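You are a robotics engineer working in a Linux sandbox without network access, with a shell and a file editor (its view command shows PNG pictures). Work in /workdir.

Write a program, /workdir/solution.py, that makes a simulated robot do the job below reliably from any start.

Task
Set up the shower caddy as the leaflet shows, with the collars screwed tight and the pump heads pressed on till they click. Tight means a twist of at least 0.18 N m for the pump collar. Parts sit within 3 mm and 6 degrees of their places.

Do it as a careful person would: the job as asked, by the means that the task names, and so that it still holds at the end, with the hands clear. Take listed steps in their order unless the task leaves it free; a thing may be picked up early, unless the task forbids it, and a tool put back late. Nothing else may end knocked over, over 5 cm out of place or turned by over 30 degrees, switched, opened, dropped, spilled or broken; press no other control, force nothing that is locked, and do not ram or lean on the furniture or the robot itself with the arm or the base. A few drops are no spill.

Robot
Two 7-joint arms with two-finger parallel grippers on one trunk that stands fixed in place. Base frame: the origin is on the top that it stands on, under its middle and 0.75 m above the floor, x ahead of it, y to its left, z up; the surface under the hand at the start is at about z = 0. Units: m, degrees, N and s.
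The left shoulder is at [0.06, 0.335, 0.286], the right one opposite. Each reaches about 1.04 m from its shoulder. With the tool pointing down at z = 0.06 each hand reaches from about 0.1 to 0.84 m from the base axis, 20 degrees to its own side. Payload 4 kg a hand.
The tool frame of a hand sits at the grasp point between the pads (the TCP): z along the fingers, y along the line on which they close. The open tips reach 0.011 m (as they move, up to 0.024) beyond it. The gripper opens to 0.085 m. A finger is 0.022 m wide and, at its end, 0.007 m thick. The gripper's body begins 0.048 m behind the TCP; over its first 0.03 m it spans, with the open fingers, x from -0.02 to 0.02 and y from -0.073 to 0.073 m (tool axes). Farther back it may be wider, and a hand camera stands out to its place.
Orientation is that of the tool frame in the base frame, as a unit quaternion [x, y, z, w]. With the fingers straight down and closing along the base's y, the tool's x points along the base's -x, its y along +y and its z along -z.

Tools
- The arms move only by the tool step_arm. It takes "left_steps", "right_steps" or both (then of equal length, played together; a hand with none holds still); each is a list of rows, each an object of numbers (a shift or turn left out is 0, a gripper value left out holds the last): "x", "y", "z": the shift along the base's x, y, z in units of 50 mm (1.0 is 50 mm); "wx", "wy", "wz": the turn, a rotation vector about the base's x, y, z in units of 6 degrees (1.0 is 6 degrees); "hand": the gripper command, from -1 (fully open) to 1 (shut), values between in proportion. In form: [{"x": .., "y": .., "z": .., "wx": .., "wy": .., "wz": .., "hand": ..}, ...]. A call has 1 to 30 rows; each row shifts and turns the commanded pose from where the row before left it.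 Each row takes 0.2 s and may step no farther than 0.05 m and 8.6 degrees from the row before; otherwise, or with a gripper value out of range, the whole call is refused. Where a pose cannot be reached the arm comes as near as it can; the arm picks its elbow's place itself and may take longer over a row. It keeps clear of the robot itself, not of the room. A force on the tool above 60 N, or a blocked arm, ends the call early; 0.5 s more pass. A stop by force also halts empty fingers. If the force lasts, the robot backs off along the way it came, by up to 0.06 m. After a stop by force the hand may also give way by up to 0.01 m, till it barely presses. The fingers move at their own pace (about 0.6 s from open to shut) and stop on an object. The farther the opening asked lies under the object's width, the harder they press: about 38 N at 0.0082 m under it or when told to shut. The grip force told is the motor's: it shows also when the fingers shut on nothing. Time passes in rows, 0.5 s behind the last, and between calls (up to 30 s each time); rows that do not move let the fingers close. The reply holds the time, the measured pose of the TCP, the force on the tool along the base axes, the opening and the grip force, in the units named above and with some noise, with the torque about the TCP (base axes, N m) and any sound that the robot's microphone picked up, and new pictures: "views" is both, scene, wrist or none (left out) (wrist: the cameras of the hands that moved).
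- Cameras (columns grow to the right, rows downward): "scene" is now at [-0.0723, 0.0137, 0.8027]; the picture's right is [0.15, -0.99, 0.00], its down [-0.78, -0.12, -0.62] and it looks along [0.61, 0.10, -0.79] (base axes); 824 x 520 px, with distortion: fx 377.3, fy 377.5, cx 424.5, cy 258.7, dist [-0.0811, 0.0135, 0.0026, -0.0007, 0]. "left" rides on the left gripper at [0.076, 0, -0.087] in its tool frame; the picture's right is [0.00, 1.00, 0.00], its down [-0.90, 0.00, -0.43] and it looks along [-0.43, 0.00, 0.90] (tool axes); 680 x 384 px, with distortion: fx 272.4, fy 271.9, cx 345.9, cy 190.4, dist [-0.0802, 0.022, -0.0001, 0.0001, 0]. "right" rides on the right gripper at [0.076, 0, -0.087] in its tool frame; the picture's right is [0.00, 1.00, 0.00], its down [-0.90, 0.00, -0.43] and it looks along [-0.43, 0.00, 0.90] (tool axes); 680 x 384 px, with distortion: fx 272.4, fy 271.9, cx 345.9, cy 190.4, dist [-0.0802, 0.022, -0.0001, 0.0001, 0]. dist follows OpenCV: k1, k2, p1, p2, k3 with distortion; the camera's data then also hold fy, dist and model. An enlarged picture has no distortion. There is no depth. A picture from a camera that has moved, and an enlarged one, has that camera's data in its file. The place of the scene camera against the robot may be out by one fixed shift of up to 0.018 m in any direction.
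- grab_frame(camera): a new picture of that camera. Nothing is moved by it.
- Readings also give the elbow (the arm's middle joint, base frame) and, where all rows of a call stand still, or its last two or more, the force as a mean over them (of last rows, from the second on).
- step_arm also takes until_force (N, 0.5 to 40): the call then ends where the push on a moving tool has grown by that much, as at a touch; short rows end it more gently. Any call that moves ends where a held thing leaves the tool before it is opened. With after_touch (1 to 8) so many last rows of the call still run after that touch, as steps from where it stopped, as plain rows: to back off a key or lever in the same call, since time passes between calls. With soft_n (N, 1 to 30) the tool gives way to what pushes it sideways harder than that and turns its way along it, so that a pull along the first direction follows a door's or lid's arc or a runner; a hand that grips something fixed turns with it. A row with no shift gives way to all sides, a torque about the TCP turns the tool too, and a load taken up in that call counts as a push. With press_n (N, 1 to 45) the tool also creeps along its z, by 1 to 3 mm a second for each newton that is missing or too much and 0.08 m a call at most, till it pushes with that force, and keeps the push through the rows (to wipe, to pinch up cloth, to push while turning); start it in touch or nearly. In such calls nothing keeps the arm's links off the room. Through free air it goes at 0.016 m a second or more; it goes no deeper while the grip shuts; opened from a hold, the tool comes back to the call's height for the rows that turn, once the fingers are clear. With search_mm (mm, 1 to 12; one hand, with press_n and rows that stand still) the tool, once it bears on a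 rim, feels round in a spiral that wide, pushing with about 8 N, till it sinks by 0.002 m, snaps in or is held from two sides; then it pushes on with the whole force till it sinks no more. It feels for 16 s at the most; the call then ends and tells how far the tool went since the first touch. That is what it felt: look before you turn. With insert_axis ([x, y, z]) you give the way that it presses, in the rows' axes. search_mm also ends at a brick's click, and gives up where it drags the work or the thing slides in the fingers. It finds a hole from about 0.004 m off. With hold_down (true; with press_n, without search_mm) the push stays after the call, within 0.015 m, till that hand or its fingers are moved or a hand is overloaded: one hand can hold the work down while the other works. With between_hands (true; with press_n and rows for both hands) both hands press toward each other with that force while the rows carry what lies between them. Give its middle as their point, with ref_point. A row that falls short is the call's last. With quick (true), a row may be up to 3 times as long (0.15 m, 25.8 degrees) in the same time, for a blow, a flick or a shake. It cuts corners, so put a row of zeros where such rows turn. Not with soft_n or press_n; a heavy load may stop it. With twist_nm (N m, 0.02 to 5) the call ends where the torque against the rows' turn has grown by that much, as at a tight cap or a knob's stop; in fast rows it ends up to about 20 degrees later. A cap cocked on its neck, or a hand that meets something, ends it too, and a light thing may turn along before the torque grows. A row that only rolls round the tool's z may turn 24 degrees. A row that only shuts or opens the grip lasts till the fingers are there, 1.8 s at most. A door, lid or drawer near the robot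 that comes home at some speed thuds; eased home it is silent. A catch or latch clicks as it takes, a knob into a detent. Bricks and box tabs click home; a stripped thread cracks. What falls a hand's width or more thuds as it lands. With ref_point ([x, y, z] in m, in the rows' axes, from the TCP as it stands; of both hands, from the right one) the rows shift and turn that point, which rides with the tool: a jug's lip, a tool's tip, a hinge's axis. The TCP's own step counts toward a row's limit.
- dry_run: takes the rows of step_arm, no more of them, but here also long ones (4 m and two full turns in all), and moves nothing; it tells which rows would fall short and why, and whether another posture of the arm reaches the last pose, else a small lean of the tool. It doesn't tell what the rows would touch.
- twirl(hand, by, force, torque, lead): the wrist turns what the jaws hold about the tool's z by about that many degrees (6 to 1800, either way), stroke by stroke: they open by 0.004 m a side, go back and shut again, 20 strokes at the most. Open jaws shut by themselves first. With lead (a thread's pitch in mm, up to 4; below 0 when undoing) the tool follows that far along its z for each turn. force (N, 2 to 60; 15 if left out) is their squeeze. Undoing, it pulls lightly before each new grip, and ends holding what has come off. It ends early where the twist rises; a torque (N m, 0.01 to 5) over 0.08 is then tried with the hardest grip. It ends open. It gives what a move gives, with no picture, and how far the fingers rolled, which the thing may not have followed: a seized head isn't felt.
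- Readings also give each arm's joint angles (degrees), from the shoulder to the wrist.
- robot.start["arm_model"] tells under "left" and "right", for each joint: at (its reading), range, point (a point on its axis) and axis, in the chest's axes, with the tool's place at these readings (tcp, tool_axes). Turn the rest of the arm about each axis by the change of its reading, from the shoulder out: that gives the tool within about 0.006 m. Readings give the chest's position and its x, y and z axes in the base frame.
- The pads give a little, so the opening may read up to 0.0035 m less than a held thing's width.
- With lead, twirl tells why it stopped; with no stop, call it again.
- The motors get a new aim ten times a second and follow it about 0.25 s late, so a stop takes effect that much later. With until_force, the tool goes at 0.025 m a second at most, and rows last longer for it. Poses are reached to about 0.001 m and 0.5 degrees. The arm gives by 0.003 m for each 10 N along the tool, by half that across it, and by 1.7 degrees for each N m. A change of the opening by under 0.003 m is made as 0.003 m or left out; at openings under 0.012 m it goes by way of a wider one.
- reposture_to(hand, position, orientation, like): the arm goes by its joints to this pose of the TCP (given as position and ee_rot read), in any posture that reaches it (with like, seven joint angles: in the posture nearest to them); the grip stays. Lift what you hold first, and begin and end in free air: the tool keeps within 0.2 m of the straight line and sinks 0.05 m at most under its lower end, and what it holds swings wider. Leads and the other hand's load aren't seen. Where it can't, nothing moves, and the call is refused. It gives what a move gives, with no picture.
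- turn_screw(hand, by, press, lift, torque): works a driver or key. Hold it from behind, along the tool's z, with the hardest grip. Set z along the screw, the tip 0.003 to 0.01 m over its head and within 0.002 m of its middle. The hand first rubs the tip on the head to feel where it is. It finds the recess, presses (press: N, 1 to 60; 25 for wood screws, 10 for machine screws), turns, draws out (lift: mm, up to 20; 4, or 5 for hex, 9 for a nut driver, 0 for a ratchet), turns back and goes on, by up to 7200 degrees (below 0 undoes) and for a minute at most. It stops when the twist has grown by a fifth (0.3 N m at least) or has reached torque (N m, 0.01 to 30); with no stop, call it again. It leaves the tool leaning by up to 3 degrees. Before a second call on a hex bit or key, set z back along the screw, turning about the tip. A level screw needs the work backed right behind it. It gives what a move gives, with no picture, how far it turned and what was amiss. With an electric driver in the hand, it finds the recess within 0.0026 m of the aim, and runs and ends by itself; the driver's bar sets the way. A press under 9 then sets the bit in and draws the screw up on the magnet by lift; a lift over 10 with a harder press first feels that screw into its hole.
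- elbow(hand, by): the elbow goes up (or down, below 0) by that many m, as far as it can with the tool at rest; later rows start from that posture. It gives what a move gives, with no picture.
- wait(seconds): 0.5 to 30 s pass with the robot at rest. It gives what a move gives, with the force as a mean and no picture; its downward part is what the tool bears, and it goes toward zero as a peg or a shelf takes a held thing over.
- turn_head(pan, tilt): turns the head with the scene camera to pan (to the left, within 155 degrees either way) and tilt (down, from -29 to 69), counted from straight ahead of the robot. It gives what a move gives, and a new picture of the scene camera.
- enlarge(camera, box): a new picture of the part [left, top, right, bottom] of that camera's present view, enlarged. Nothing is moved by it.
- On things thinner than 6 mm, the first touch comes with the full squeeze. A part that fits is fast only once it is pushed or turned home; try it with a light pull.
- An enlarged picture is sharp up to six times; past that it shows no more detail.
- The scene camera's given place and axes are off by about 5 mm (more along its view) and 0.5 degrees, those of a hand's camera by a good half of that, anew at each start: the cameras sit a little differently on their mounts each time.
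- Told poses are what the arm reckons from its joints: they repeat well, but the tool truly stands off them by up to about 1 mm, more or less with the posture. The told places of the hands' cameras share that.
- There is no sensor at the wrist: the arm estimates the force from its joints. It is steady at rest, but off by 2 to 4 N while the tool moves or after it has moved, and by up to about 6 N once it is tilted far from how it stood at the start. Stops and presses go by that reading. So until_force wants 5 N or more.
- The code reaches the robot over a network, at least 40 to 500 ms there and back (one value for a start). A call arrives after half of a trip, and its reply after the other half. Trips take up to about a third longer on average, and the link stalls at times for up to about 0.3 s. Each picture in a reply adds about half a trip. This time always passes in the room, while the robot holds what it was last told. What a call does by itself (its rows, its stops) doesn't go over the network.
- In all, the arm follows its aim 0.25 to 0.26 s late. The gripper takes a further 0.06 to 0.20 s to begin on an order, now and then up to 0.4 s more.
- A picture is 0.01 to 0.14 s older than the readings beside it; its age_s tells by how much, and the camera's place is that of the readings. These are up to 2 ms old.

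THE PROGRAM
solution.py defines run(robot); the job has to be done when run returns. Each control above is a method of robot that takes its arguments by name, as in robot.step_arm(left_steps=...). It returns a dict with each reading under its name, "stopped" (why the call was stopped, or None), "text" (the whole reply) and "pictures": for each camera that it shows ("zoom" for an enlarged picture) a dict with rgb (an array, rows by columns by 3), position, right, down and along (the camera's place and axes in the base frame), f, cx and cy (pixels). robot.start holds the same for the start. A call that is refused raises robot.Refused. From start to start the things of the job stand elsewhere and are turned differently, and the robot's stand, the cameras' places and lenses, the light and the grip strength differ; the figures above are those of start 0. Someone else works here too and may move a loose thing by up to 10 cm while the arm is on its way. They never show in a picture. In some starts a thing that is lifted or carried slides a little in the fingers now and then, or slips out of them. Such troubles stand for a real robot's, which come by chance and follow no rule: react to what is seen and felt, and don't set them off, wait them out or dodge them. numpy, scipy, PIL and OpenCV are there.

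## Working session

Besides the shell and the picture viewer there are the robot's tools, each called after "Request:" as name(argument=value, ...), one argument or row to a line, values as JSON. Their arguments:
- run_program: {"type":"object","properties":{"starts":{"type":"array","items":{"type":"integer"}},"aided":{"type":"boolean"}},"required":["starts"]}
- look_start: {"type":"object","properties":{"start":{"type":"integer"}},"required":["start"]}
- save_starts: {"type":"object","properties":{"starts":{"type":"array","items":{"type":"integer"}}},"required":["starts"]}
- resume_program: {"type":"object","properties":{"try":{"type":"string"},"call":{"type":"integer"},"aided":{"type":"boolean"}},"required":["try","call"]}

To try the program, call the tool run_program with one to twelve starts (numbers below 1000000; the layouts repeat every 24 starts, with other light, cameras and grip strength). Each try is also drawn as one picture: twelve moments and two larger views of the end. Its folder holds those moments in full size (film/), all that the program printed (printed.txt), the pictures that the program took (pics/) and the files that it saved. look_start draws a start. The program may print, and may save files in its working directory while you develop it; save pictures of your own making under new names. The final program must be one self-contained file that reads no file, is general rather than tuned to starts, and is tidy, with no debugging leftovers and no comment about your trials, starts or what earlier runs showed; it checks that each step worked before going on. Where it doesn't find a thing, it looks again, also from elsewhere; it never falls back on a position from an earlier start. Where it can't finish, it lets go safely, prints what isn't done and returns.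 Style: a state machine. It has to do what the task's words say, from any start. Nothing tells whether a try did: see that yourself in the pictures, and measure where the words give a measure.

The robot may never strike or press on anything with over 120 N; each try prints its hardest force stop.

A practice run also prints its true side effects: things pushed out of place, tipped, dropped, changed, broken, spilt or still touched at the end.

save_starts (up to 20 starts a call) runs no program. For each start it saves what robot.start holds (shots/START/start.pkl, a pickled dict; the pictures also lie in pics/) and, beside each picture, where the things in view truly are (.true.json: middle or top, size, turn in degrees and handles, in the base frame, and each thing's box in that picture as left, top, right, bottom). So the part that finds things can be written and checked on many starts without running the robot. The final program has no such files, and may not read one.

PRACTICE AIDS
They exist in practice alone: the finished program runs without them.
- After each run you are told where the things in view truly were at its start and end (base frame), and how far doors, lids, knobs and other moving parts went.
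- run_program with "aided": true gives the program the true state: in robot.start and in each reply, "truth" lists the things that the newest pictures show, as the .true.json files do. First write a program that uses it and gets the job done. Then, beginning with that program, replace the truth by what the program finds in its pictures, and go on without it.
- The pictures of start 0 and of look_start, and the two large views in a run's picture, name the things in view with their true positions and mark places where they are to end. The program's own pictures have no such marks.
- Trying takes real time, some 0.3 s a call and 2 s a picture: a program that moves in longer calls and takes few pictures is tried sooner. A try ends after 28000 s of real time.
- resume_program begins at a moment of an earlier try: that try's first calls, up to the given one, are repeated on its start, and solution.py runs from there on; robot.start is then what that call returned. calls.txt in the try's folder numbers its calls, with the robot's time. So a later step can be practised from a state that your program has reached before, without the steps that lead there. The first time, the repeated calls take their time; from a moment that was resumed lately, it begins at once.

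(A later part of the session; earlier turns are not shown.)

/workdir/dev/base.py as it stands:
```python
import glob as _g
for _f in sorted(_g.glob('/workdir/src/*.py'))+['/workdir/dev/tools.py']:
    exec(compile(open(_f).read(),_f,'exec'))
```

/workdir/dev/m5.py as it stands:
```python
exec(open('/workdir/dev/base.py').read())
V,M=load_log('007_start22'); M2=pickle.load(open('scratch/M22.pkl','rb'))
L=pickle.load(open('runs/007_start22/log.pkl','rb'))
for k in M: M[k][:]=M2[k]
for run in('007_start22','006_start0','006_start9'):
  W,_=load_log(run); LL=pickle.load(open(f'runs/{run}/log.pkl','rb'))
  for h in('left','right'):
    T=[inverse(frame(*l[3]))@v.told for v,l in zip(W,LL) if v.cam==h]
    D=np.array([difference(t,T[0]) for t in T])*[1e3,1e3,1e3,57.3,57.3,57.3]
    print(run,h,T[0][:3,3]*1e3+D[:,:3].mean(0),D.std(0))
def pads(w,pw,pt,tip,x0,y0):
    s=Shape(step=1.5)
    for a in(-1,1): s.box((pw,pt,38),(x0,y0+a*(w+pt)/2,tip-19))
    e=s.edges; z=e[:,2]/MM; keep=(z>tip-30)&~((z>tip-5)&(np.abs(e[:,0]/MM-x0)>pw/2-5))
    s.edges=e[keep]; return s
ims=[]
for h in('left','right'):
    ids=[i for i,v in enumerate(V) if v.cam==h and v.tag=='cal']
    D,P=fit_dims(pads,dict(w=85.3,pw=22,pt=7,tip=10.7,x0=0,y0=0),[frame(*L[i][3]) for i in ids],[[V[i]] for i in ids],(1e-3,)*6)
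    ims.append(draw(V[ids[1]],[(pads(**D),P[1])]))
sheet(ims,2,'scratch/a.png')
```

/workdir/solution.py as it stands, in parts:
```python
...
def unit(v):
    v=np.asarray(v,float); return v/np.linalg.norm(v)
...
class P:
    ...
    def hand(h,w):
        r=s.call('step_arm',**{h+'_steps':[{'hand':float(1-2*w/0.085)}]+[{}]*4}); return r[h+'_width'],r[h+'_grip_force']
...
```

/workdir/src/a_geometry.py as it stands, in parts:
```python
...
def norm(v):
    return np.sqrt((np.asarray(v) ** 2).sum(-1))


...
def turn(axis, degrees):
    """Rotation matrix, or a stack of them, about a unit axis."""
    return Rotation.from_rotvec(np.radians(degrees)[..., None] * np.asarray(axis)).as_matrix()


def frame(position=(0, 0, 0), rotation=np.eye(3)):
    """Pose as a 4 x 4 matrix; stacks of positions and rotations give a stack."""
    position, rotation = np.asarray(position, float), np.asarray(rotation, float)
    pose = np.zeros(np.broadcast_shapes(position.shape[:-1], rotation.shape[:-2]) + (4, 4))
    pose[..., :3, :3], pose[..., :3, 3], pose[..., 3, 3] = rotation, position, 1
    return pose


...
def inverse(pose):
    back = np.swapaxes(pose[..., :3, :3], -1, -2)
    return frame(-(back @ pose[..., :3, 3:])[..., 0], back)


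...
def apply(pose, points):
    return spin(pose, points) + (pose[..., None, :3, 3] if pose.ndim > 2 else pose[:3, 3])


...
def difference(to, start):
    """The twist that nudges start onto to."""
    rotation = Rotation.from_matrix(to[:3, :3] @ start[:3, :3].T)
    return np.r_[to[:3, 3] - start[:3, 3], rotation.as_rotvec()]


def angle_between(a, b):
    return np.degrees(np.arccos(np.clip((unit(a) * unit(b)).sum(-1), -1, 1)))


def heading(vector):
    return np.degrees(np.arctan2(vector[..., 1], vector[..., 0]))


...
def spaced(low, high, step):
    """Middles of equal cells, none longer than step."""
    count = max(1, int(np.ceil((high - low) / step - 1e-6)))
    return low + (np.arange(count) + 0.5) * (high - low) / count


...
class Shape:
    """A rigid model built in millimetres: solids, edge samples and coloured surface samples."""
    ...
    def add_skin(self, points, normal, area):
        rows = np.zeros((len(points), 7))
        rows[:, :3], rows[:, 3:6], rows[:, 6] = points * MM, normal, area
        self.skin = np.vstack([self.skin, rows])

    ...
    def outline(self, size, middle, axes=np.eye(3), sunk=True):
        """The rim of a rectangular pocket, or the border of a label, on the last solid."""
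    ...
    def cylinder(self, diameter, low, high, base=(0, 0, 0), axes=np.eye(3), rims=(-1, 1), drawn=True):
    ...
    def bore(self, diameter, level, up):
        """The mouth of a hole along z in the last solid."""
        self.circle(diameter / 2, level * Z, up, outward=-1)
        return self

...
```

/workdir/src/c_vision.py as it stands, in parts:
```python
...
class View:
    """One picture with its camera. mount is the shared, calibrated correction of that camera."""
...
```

View /workdir/scratch/a.png

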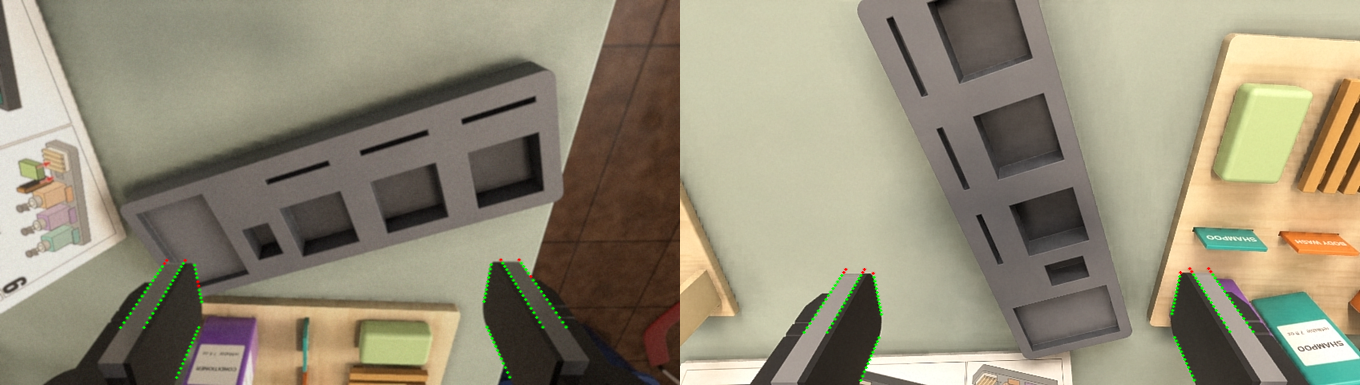

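```bash
cd /workdir
cat > src/b_models.py <<'E'


# ------------------------------------------------------- models of the things

BOTTLE_X = (-128.2, -53.1, 22.0)  # caddy frame in mm: x toward the dish's end, the slots at -y
ROW_Y, SLOT_Y, BRUSH_X, DISH_X = 14.9, -36.2, 73.0, 128.1
CADDY_TOP = 30.0
ALONG_X = turn(Y, 90)


def caddy_shape():
    shape = Shape("grey").box((336, 108, CADDY_TOP - 2.5), (0, 0, CADDY_TOP / 2 + 1.25), upright=7.5)
    for x in BOTTLE_X:
        shape.outline((51.4, 51.4), (x, ROW_Y, CADDY_TOP)).outline((51.3, 4.6), (x, SLOT_Y, CADDY_TOP))
    return shape.outline((23.4, 33.5), (BRUSH_X, ROW_Y, CADDY_TOP)).outline((59.4, 86.5), (DISH_X, 0, CADDY_TOP))


def bottle_shape(colour):
    shape = Shape(colour).box((50, 50, 95), (0, 0, 47.5), 2.8, 2.8)
    for yaw in (0, 90, 180, 270):
        face = turn(Z, yaw) @ turn(X, 90)
        shape.outline((40.3, 40.3), 25 * face[:, 2] + 56 * Z, face, sunk=False)
    return shape.cylinder(25.2, 95, 111.4).bore(19.5, 111.4, 1)


def tube_shape():
    shape = Shape("white", 2).cylinder(24.3, 0, 2, rims=(1,))
    shape.cylinder(14, 2, 18).cylinder(9, 18, 26.8, rims=()).cylinder(7, 26.8, 35.4, rims=(1,))
    return shape.cylinder(16.3, -31, 0, rims=()).cylinder(10, -37, -31, drawn=False).cylinder(5, -99.5, -40, rims=())


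def collar_shape():
    shape = Shape("chrome", 2).cylinder(33.6, 0, 18.5).bore(14.7, 18.5, 1).bore(28.3, 0, -1)
    shape.skin = shape.skin[np.abs(shape.skin[:, 5]) > 0.5]
    return shape


def head_shape():
    shape = Shape("black", 2).cylinder(19.2, 0, 14, rims=(-1,)).cylinder(24, 15.8, 19.6)
    shape.edges = shape.edges[(shape.edges[:, 13] == 0) | (shape.edges[:, 11] >= 0)]
    shape.cylinder(5.8, 12, 27, (0, 0, 15.8), ALONG_X, rims=())
    return shape.cylinder(5.4, 0, 6, (26.5, 0, 15.8), turn(Y, 125), rims=(1,))


def plate_shape(colour):
    return Shape(colour, 2).box((50, 3.7, 34), (0, 0, 17), 0.6, 0.6)


def dish_shape():
    shape = Shape("white").box((58, 85, 22), (0, 0, 11), 3.9, 0.6).outline((50, 77.3), (0, 0, 22))
    shape.add_skin(np.array(list(itertools.product(spaced(-22, 22, 8), spaced(-36, 36, 8), [20]))), Z, 64)
    return shape


def grid_shape():
    shape = Shape("timber")
    for x in (-24, -8, 8, 24):
        shape.box((9.7, 85, 8), (x, 0, 11), 0.7, 0.7)
    for y in (-31.7, 31.7):
        shape.box((49, 11.5, 7), (0, y, 3.5), 0.7, 0.7)
    return shape


def soap_shape():
    return Shape("green").box((44, 70, 22), (0, 0, 11), 3.7, 3.7)


def brush_shape():
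    return Shape("timber").box((11, 32, 88), (0, 0, 44), 1.5, 1.5).box((21, 26, 73.5), (0, 0, 39.25))


def rack_shape():
    """The board with the rack for the tubes, the pegs for the heads and a holder; origin under the middle tube."""
    shape = Shape("wood", 5).box((270, 230, 10), (95, 0, 5)).box((40, 220, 8), (0, 0, 112))
    for y in (-106, 106):
        shape.box((40, 8, 98), (0, y, 59))
    for y in (-75, 0, 75):
        shape.cylinder(16, 10, 22, (125, y, 0), drawn=False)
    return shape.box((45, 35, 14), (195.3, 0, 17)).outline((35, 25), (195.3, 0, 24))


def tray_shape():
    """The board with the slots for the name plates; origin under the middle slot."""
    return Shape("wood", 5).box((270, 230, 12), (19.5, 0, 6), upright=6)


def leaflet_shape(lean=27.0):
    """Origin under the middle of the sheet's lower edge, x out of its printed side."""
    slope = turn(Y, -lean)
    shape = Shape("white", 10).box((2, 420, 297), 148.5 * slope[:, 2] + 2 * Z, axes=slope)
    shape.box((190, 420, 2), (-95, 0, 1))
    return shape.box((90, 270, 150), (-125, 0, 77), drawn=False)


def tub_shape():
    return Shape("white", 8).box((312, 222, 75), (0, 0, 37.5), upright=22).outline((296, 206), (0, 0, 75))


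# --------------------------------------------------------- model of the robot

OPEN = 0.085
PAD_LENGTH, PAD_WIDTH = 38.0, 22.0


def tip_reach(opening):
    """How far the fingertips stand beyond the TCP."""
    return (23.6 - 57.15 + np.sqrt(57.15 ** 2 - (opening / MM / 2 - 6.2) ** 2)) * MM


def hand_shape(opening):
    """Gripper, camera and wrist in the tool frame; the first two solids are the pads."""
    half, tip = opening / MM / 2, tip_reach(opening) / MM
    shape = Shape()

    def block(x, y, z):
        low, high = np.sort([x, y, z]).T
        shape.box(high - low, (low + high) / 2, drawn=False)

    def link(start, end, width):
        way = np.r_[0, np.subtract(end, start)]
        shape.box((width, 14, norm(way) + 12), np.r_[0, start] + way / 2,
                  axes=np.c_[X, np.cross(unit(way), X), unit(way)], drawn=False)

    for s in (-1, 1):
        block((-11, 11), (s * half, s * (half + 6.7)), (tip - PAD_LENGTH, tip))
    for s in (-1, 1):
        block((-8, 8), (s * (half + 6.7), s * (half + 13)), (tip - 46, tip - 6.5))
        block((-14, 14), (s * (half + 1), s * (half + 26)), (tip - 55, tip - 42))
        link((s * (half + 25.5), tip - 51), (s * (54 + 0.22 * half), -68 - 0.013 * half ** 2), 28)
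        link((s * (half + 7), tip - 46), (s * 12.7, -86), 39)
    block((-20, 20), (-25, 25), (-78, -48))
    block((-30, 30), (-45, 45), (-100, -76))
    block((-52, -36), (-20, 20), (-118, -85))
    shape.cylinder(77, -150, -86, drawn=False)
    block((62, 97), (-22, 22), (-116, -84))
    block((36, 66), (-10, 10), (-126, -100))
    block((30, 82), (-46, 46), (-185, -132))
    return shape.cylinder(86, -260, -150, drawn=False)


def pads_shape(opening):
    """The edges of the finger pads, a calibration target close to the hand camera."""
    half, tip = opening / MM / 2, tip_reach(opening) / MM
    shape = Shape(step=2)
    for side, (inner, outer) in itertools.product((-1, 1), ((0, 1.7), (1.7, 6.7))):
        middle = (0, side * (half + (inner + outer) / 2), tip - PAD_LENGTH / 2)
        shape.box((PAD_WIDTH, PAD_LENGTH, outer - inner), middle, upright=5, axes=turn(X, 90))
    shape.edges = shape.edges[shape.edges[:, 2] > (tip - 28) * MM]
    return shape


def surface_points(solids, steps):
    """Points all over the solids' surfaces, with the index of the solid that each lies on."""
    points, owners = [], []
    for i, (pose, half, is_round, step) in enumerate(zip(solids.poses, solids.halves, solids.rounds, steps)):
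        ticks = [np.linspace(-1, 1, int(np.ceil(2 * h / step)) + 1) for h in half]
        grid = np.stack(np.meshgrid(*ticks), -1).reshape(-1, 3)
        grid = grid[np.abs(grid).max(1) > 0.999]
        if is_round:
            grid[:, :2] = unit(grid[:, :2]) * np.abs(grid[:, :2]).max(1, keepdims=True)
        points.append(apply(pose, grid * half))
        owners.append(np.full(len(grid), i))
    return np.vstack(points), np.concatenate(owners)


class Kinematics:
    """Closed-form postures of one arm with the elbow in the upright plane through shoulder and wrist."""

    def __init__(self, name, start):
        model = start["arm_model"][name]
        joints = np.array(model["point"])
        self.side = 1 if name == "left" else -1
        self.shoulder = joints[1] + start["chest position"]
        self.upper, self.fore = norm(joints[3] - joints[1]), norm(joints[5] - joints[3])
        self.hand = norm(model["tcp"] - joints[5])

    def wrist(self, tools):
        return tools[..., :3, 3] - self.hand * tools[..., :3, 2]

    def solve(self, tools):
        """Joint angles, and the least margin to a limit in degrees (below 0: out of reach)."""
        way = self.wrist(tools) - self.shoulder
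        span, level = norm(way), norm(way[..., :2])
        a, b = self.upper, self.fore
        swing = heading(way) + self.side * np.degrees(0.0065 / np.maximum(level, 0.05))
        bend = np.degrees(np.arccos(np.clip((span ** 2 - a * a - b * b) / (2 * a * b), -1, 1)))
        lift = np.degrees(np.arctan2(level, way[..., 2])
                          - np.arccos(np.clip((a * a + span ** 2 - b * b) / (2 * a * span), -1, 1)))
        rest = np.swapaxes(turn(Z, swing) @ turn(Y, lift + bend), -1, -2) @ tools[..., :3, :3] @ turn(Z, 180)
        twist, fold = heading(rest[..., :, 2]), angle_between(rest[..., :, 2], Z)
        roll = heading(rest[..., 2, :] * (-1, 1, 1))
        joints = np.stack([-self.side * swing, lift, 0 * lift, bend, self.side * twist, fold, self.side * roll], -1)
        margin = np.min([bend - 14, 141 - bend, fold - 15, 113 - fold, 120 - np.abs(twist),
                         162 - np.abs(roll), 110 - np.abs(swing)], 0)
        return joints, margin

    def link_points(self, tool):
        """Points along the middle of the upper arm, the forearm and the wrist."""
        joints, _ = self.solve(tool)
        elbow = self.shoulder + self.upper * (turn(Z, -self.side * joints[0]) @ turn(Y, joints[1]))[:, 2]
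        wrist = self.wrist(tool)
        return np.vstack([np.linspace(self.shoulder, elbow, 8)[2:], np.linspace(elbow, wrist, 8),
                          [wrist + 0.04 * tool[:3, 2]]])


def sweep(start, end, extra_turns, fractions):
    """Poses along a straight move: the tool's z swings over directly, the roll may go the long way round."""
    swing = np.cross(start[:3, 2], end[:3, 2])
    swing = unit(swing) * np.radians(angle_between(start[:3, 2], end[:3, 2]))
    swung = Rotation.from_rotvec(swing).as_matrix() @ start[:3, :3]
    roll = heading(swung.T @ end[:3, 0]) + 360 * extra_turns
    rotations = Rotation.from_rotvec(fractions[:, None] * swing).as_matrix() @ start[:3, :3] @ turn(Z, roll * fractions)
    size = norm(end[:3, 3] - start[:3, 3]), np.hypot(roll, np.degrees(norm(swing)))
    return frame(start[:3, 3] + fractions[:, None] * (end[:3, 3] - start[:3, 3]), rotations), size


def paced(start, end, extra_turns=0, stride=0.048):
    """The poses of the rows of one straight move that starts and ends gently."""
    _, (length, angle) = sweep(start, end, extra_turns, np.ones(1))
    need = max(length / stride, angle / 8.3)
    for count in itertools.count(1):
        speeds = np.minimum(1, 0.36 * np.minimum(np.arange(count) + 1, np.arange(count, 0, -1)))
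        if speeds.sum() >= need:
            return sweep(start, end, extra_turns, np.cumsum(speeds) / speeds.sum())[0]


def as_rows(start, poses):
    rows = []
    for pose in poses:
        twist = difference(pose, start)
        values = np.r_[twist[:3] / 0.05, np.degrees(twist[3:]) / 6]
        rows.append(dict(zip(("x", "y", "z", "wx", "wy", "wz"), values.tolist())))
        start = pose
    return rows
E
cat > dev/p4.py <<'E'
import pickle,time
def run(robot):
    T=robot.start['truth']; st=robot.start; log=[]
    tubes=[t for t in T if t['name']=='pump tube']; plates=[t for t in T if t['name']=='name plate']
    cad=np.array([t for t in T if t['name']=='shower caddy'][0]['centre'])
    C={'left':np.mean([t['centre'] for t in tubes],0)+turn(Z,tubes[0]['yaw']-90)@[0.08,0,0],'right':np.mean([t['centre'] for t in plates],0)}
    H=('left','right'); K={h:Kinematics(h,st) for h in H}
    rd=lambda r,h:frame(r[h+'_position'],Rotation.from_quat(r[h+'_ee_rot']).as_matrix())
    aim={h:rd(st,h) for h in H}; last=[st]
    mount={h:inverse(aim[h])@View(st['pictures'][h],np.eye(4)).told for h in H}
    def play(P):
        R={h:as_rows(aim[h],p) for h,p in P.items()}; n=max(map(len,R.values()))+1
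        for h in R: R[h]+=[{}]*(n-len(R[h])); aim[h]=P[h][-1]
        for i in range(0,n,30):
            r=robot.step_arm(**{h+'_steps':R[h][i:i+30] for h in R})
            if r['stopped']: print(r['stopped'])
        last[0]=r
        return r
    def route(h,goal):
        for e in(0,1,-1):
            P=paced(aim[h],goal,e); q,m=K[h].solve(P)
            if m.min()>-5 and (len(q)<2 or np.abs(np.diff(q,axis=0)).max()<90): return P
    def keep(tag,cam,r,key):
        log.append((tag,cam,r['pictures'][key],(aim[cam][:3,3],aim[cam][:3,:3]) if cam!='scene' else None,last[0].get(cam+'_width'),r.get('truth'),mount.get(cam)))
    play({h:paced(aim[h],frame(np.r_[aim[h][:2,3],0.40],aim[h][:3,:3])) for h in H})
    home={h:frame((0.42,0.43*K[h].side,0.40),np.diag([1.,-1,-1])) for h in H}
    for h in H:
        r=robot.reposture_to(hand=h,position=home[h][:3,3].tolist(),orientation=Rotation.from_matrix(home[h][:3,:3]).as_quat().tolist(),like=K[h].solve(home[h])[0].tolist()); aim[h]=home[h]
    keep('scene','scene',robot.turn_head(pan=0,tilt=56),'scene')
    dev=[]
    for h in H:
        done=[]
        for tgt,dist,half in[(cad,0.34,0.16),(C[h],0.40,0.17),(C[h],0.40,0.17),(cad,0.34,0.16),(C[h],0.40,0.17),(cad,0.34,0.16)]:
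            tgt=np.r_[tgt[:2],0.03]; top=not any(norm(t-tgt)<0.01 for t,_ in done)
            A=np.array(list(itertools.product(range(0,360,20),(3,12,22) if top else (25,33),(0,90,180,270))),float)
            Rc=turn(Z,A[:,0])@turn(Y,180-A[:,1])@turn(Z,A[:,2]); cam=frame(tgt-dist*Rc[:,:,2],Rc); tool=cam@inverse(mount[h])
            q,m=K[h].solve(tool); cost=np.abs(q[:,6]-K[h].solve(aim[h])[0][6])/200+angle_between(tool[:,:3,2],-Z)/50+(A[:,1]/10 if top else 0)
            for t,c in done:
                if norm(t-tgt)<0.01:
                    cost+=3*np.exp(-(angle_between(cam[:,:3,2],c[:3,2])/28)**2)
                    if tgt[0]==cad[0]: cost+=3*np.exp(-(angle_between(cam[:,:3,0],c[:3,0])/70)**2)
            cost+=np.maximum(0,0.36-tool[:,0,3])*10
            cost[(m<3)|(tool[:,2,3]<0.22)|((tool[:,2,3]<0.30)&(tool[:,0,3]<0.3))]=1e9
            for i in np.argsort(cost)[:30]:
                P=route(h,tool[i])
                if cost[i]<1e8 and P is not None: break
            else: print('no view',h); continue
            r=play({h:P}); done.append((tgt,cam[i]))
            dev.append((round(norm(rd(r,h)[:3,3]-aim[h][:3,3])*1000,1),round(r[h+'_joint angles'][2]),round(r[h+'_joint angles'][6]-q[i,6])))
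            hh=half/dist*272; box=[int(max(0,346-hh*1.77)),int(max(0,190-hh)),int(min(680,346+hh*1.77)),int(min(384,190+hh))]
            keep('cal' if tgt[0]==cad[0] else 'board',h,robot.enlarge(camera=h,box=box),'zoom')
        keep('full',h,robot.grab_frame(camera=h),h)
        P=route(h,home[h])
        if P is not None: play({h:P})
    open('dev.txt','w').write(str(dev))
    pickle.dump(log,open('log.pkl','wb'))
E
cat src/[a-c]*.py dev/p4.py > solution.py; python3 -c "
exec(open('solution.py').read())
for f in (caddy_shape,tube_shape,collar_shape,head_shape,dish_shape,grid_shape,soap_shape,brush_shape,rack_shape,tray_shape,leaflet_shape,tub_shape): s=f(); print(f.__name__,len(s.edges),len(s.skin),end='; ')
st=pickle.load(open('shots/0/start.pkl','rb'))
for h in('left','right'): print(Kinematics(h,st).solve(frame((0.491,0.052,0.313),turn(Z,-70)@np.diag([1.,-1,-1]))))
print(len(hand_shape(0.05).solids),len(pads_shape(0.085).edges))
"
```

```text
caddy_shape 1066 1543; tube_shape 229 384; collar_shape 195 24; head_shape 125 156; dish_shape 286 306; grid_shape 720 508; soap_shape 156 216; brush_shape 332 352; rack_shape 964 1322; tray_shape 396 918; leaflet_shape 540 788; tub_shape 394 416; (array([32.56529308, 28.89843618,  0.        , 66.85567976,  0.        ,
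       84.24588406, 37.43470692]), np.float64(28.754115935109))
(array([  41.1887615 ,   39.25510061,    0.        ,   48.73624445,
         -0.        ,   92.00865493, -111.1887615 ]), np.float64(20.991345065039994))
18 240
```

Request:
run_program(
  starts=[0,1,2,3],
  aided=true,
)

```text
start 0: the program ran to its end; ended at 75 s after 33 calls; force stops 0; side effects: none; picture: runs/008_start0/film.png
truly, at the start (base frame, m): shower caddy middle [0.527, -0.036, 0.015], turned -23.0 degrees; refill bottle middle [0.706, -0.312, 0.068], turned 131.0 degrees; pump tube middle [0.268, 0.071, 0.084], turned 132.0 degrees; name plate middle [0.689, -0.223, 0.021], turned 135.0 degrees; refill bottle middle [0.612, -0.276, 0.068], turned -129.0 degrees; pump tube middle [0.217, 0.127, 0.084], turned 132.0 degrees; refill bottle middle [0.8, -0.489, 0.025], turned -45.0 degrees; pump tube middle [0.167, 0.182, 0.084], turned 132.0 degrees; name plate middle [0.742, -0.276, 0.021], turned 135.0 degrees; drip dish middle [0.913, -0.277, 0.022], turned -102.0 degrees; soap grid middle [0.803, -0.209, 0.02], turned 135.0 degrees; olive soap middle [0.75, -0.156, 0.023], turned 135.0 degrees; hand brush middle [0.363, 0.257, 0.054], turned 132.0 degrees; pump collar middle [0.316, 0.114, 0.019], turned 132.0 degrees; pump head middle [0.368, 0.161, 0.032], turned 132.0 degrees; pump collar middle [0.212, 0.226, 0.019], turned -67.0 degrees
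truly, at the end (base frame, m): shower caddy middle [0.527, -0.036, 0.015], turned -23.0 degrees; refill bottle middle [0.706, -0.312, 0.068], turned 131.0 degrees; pump tube middle [0.268, 0.071, 0.084], turned 132.0 degrees; name plate middle [0.689, -0.223, 0.021], turned 135.0 degrees; refill bottle middle [0.612, -0.276, 0.068], turned -129.0 degrees; pump tube middle [0.217, 0.127, 0.084], turned 132.0 degrees; name plate middle [0.795, -0.329, 0.021], turned 135.0 degrees; refill bottle middle [0.8, -0.489, 0.025], turned -45.0 degrees; pump tube middle [0.167, 0.182, 0.084], turned 132.0 degrees; name plate middle [0.742, -0.276, 0.021], turned 135.0 degrees; drip dish middle [0.913, -0.277, 0.022], turned -102.0 degrees; soap grid middle [0.803, -0.209, 0.02], turned 135.0 degrees; olive soap middle [0.75, -0.156, 0.023], turned 135.0 degrees; hand brush middle [0.363, 0.257, 0.054], turned 132.0 degrees; pump collar middle [0.316, 0.114, 0.019], turned 132.0 degrees; pump head middle [0.368, 0.161, 0.032], turned 132.0 degrees

start 1: the program ran to its end; ended at 76 s after 32 calls; force stops 0; side effects: none; picture: runs/008_start1/film.png
truly, at the start (base frame, m): shower caddy middle [0.487, 0.008, 0.015], turned -175.0 degrees; refill bottle middle [0.405, -0.37, 0.068], turned 90.0 degrees; pump tube middle [0.396, 0.202, 0.084], turned 90.0 degrees; name plate middle [0.48, -0.295, 0.021], turned 90.0 degrees; refill bottle middle [0.371, -0.282, 0.068], turned -25.0 degrees; pump tube middle [0.396, 0.277, 0.084], turned 90.0 degrees; name plate middle [0.48, -0.445, 0.021], turned 90.0 degrees; refill bottle middle [0.337, -0.467, 0.062], turned 12.0 degrees; pump tube middle [0.396, 0.352, 0.084], turned 90.0 degrees;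 name plate middle [0.48, -0.37, 0.021], turned 90.0 degrees; drip dish middle [0.599, -0.473, 0.023], turned -116.0 degrees; soap grid middle [0.57, -0.365, 0.02], turned 90.0 degrees; olive soap middle [0.609, -0.26, 0.023], turned 144.0 degrees; hand brush middle [0.61, 0.239, 0.054], turned 139.0 degrees; pump collar middle [0.626, 0.389, 0.015], turned -157.0 degrees; pump head middle [0.531, 0.202, 0.032], turned 90.0 degrees
truly, at the end (base frame, m): shower caddy middle [0.487, 0.008, 0.015], turned -175.0 degrees; refill bottle middle [0.405, -0.37, 0.068], turned 90.0 degrees; pump tube middle [0.396, 0.202, 0.084], turned 90.0 degrees; name plate middle [0.48, -0.295, 0.021], turned 90.0 degrees; refill bottle middle [0.371, -0.282, 0.068], turned -25.0 degrees; pump tube middle [0.396, 0.277, 0.084], turned 90.0 degrees; name plate middle [0.48, -0.445, 0.021], turned 90.0 degrees; refill bottle middle [0.337, -0.467, 0.062], turned 12.0 degrees; pump tube middle [0.396, 0.352, 0.084], turned 90.0 degrees; name plate middle [0.48, -0.37, 0.021], turned 90.0 degrees; drip dish middle [0.599, -0.473, 0.023], turned -116.0 degrees; soap grid middle [0.57, -0.365, 0.02], turned 90.0 degrees; olive soap middle [0.609, -0.26, 0.023], turned 144.0 degrees; hand brush middle [0.61, 0.239, 0.054], turned 139.0 degrees; pump collar middle [0.626, 0.389, 0.015], turned -157.0 degrees; pump head middle [0.531, 0.202, 0.032], turned 90.0 degrees

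start 2: the program ran to its end; ended at 72 s after 32 calls; force stops 0; side effects: none; picture: runs/008_start2/film.png
truly, at the start (base frame, m): shower caddy middle [0.487, -0.096, 0.015], turned 179.0 degrees; refill bottle middle [0.405, -0.37, 0.068], turned 90.0 degrees; pump tube middle [0.405, 0.195, 0.084], turned 90.0 degrees; name plate middle [0.48, -0.295, 0.021], turned 90.0 degrees; refill bottle middle [0.425, -0.188, 0.043], turned 169.0 degrees; pump tube middle [0.405, 0.27, 0.084], turned 90.0 degrees; name plate middle [0.48, -0.445, 0.021], turned 90.0 degrees; refill bottle middle [0.458, -0.544, 0.025], turned 133.0 degrees; pump tube middle [0.405, 0.345, 0.084], turned 90.0 degrees; name plate middle [0.48, -0.37, 0.021], turned 90.0 degrees; drip dish middle [0.628, -0.483, 0.023], turned -138.0 degrees; soap grid middle [0.605, -0.372, 0.02], turned -11.0 degrees; olive soap middle [0.532, -0.256, 0.023], turned 86.0 degrees; hand brush middle [0.595, 0.323, 0.054], turned 178.0 degrees; pump collar middle [0.623, 0.167, 0.019], turned -106.0 degrees; pump head middle [0.54, 0.195, 0.032], turned 90.0 degrees
truly, at the end (base frame, m): shower caddy middle [0.487, -0.096, 0.015], turned 179.0 degrees; refill bottle middle [0.405, -0.37, 0.068], turned 90.0 degrees; pump tube middle [0.405, 0.195, 0.084], turned 90.0 degrees; name plate middle [0.48, -0.295, 0.021], turned 90.0 degrees; refill bottle middle [0.425, -0.188, 0.043], turned 169.0 degrees; pump tube middle [0.405, 0.27, 0.084], turned 90.0 degrees; name plate middle [0.48, -0.445, 0.021], turned 90.0 degrees; refill bottle middle [0.458, -0.544, 0.025], turned 133.0 degrees; pump tube middle [0.405, 0.345, 0.084], turned 90.0 degrees; name plate middle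 [0.48, -0.37, 0.021], turned 90.0 degrees; drip dish middle [0.628, -0.483, 0.023], turned -138.0 degrees; soap grid middle [0.605, -0.372, 0.02], turned -11.0 degrees; olive soap middle [0.532, -0.256, 0.023], turned 86.0 degrees; hand brush middle [0.595, 0.323, 0.054], turned 178.0 degrees; pump collar middle [0.623, 0.167, 0.019], turned -106.0 degrees; pump head middle [0.54, 0.195, 0.032], turned 90.0 degrees

start 3: the program ran to its end; ended at 74 s after 32 calls; force stops 0; side effects: none; picture: runs/008_start3/film.png
truly, at the start (base frame, m): shower caddy middle [0.495, -0.1, 0.015], turned -14.0 degrees; refill bottle middle [0.407, -0.378, 0.068], turned 92.0 degrees; pump tube middle [0.405, 0.195, 0.084], turned 90.0 degrees; name plate middle [0.48, -0.301, 0.021], turned 92.0 degrees; refill bottle middle [0.406, -0.264, 0.068], turned 131.0 degrees; pump tube middle [0.405, 0.27, 0.084], turned 90.0 degrees; name plate middle [0.484, -0.451, 0.021], turned 92.0 degrees; refill bottle middle [0.375, -0.478, 0.068], turned 27.0 degrees; pump tube middle [0.405, 0.345, 0.084], turned 90.0 degrees; name plate middle [0.482, -0.376, 0.021], turned 92.0 degrees; drip dish middle [0.606, -0.494, 0.021], turned 110.0 degrees; soap grid middle [0.602, -0.371, 0.02], turned -175.0 degrees; olive soap middle [0.632, -0.28, 0.023], turned 86.0 degrees; hand brush middle [0.347, 0.266, 0.044], turned -131.0 degrees; pump collar middle [0.615, 0.162, 0.019], turned -147.0 degrees; pump head middle [0.54, 0.195, 0.032], turned 90.0 degrees
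truly, at the end (base frame, m): shower caddy middle [0.495, -0.1, 0.015], turned -14.0 degrees; refill bottle middle [0.407, -0.378, 0.068], turned 92.0 degrees; pump tube middle [0.405, 0.195, 0.084], turned 90.0 degrees; name plate middle [0.48, -0.301, 0.021], turned 92.0 degrees; refill bottle middle [0.406, -0.264, 0.068], turned 131.0 degrees; pump tube middle [0.405, 0.27, 0.084], turned 90.0 degrees; name plate middle [0.484, -0.451, 0.021], turned 92.0 degrees; refill bottle middle [0.375, -0.478, 0.068], turned 27.0 degrees; pump tube middle [0.405, 0.345, 0.084], turned 90.0 degrees; name plate middle [0.482, -0.376, 0.021], turned 92.0 degrees; drip dish middle [0.606, -0.494, 0.021], turned 110.0 degrees; soap grid middle [0.602, -0.371, 0.02], turned -175.0 degrees; olive soap middle [0.632, -0.28, 0.023], turned 86.0 degrees; hand brush middle [0.347, 0.266, 0.044], turned -131.0 degrees; pump collar middle [0.615, 0.162, 0.019], turned -147.0 degrees; pump head middle [0.54, 0.195, 0.032], turned 90.0 degrees
```

```bash
cd /workdir && ls && wc -l src/*.py dev/*.py && cat runs/008_start0/dev.txt
```

```text
dev
pics
runs
scratch
shots
solution.py
src
start0
  242 src/a_geometry.py
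  234 src/b_models.py
  193 src/c_vision.py
    3 dev/base.py
   19 dev/m1.py
   34 dev/m2.py
   45 dev/m3.py
   22 dev/m4.py
   21 dev/m5.py
   27 dev/p1.py
   22 dev/p2.py
   56 dev/p3.py
   56 dev/p4.py
   94 dev/probe_lib.py
   55 dev/tools.py
 1123 total
[(np.float64(1.4), -18, -11), (np.float64(0.2), -8, 11), (np.float64(0.9), -24, -8), (np.float64(1.3), -52, -24), (np.float64(1.4), -8, 0), (np.float64(1.5), -14, -5), (np.float64(1.3), -18, -10), (np.float64(1.1), -11, -4), (np.float64(0.6), -24, -8), (np.float64(1.1), -43, -19), (np.float64(0.9), -42, -17), (np.float64(0.6), 8, 3)]
```

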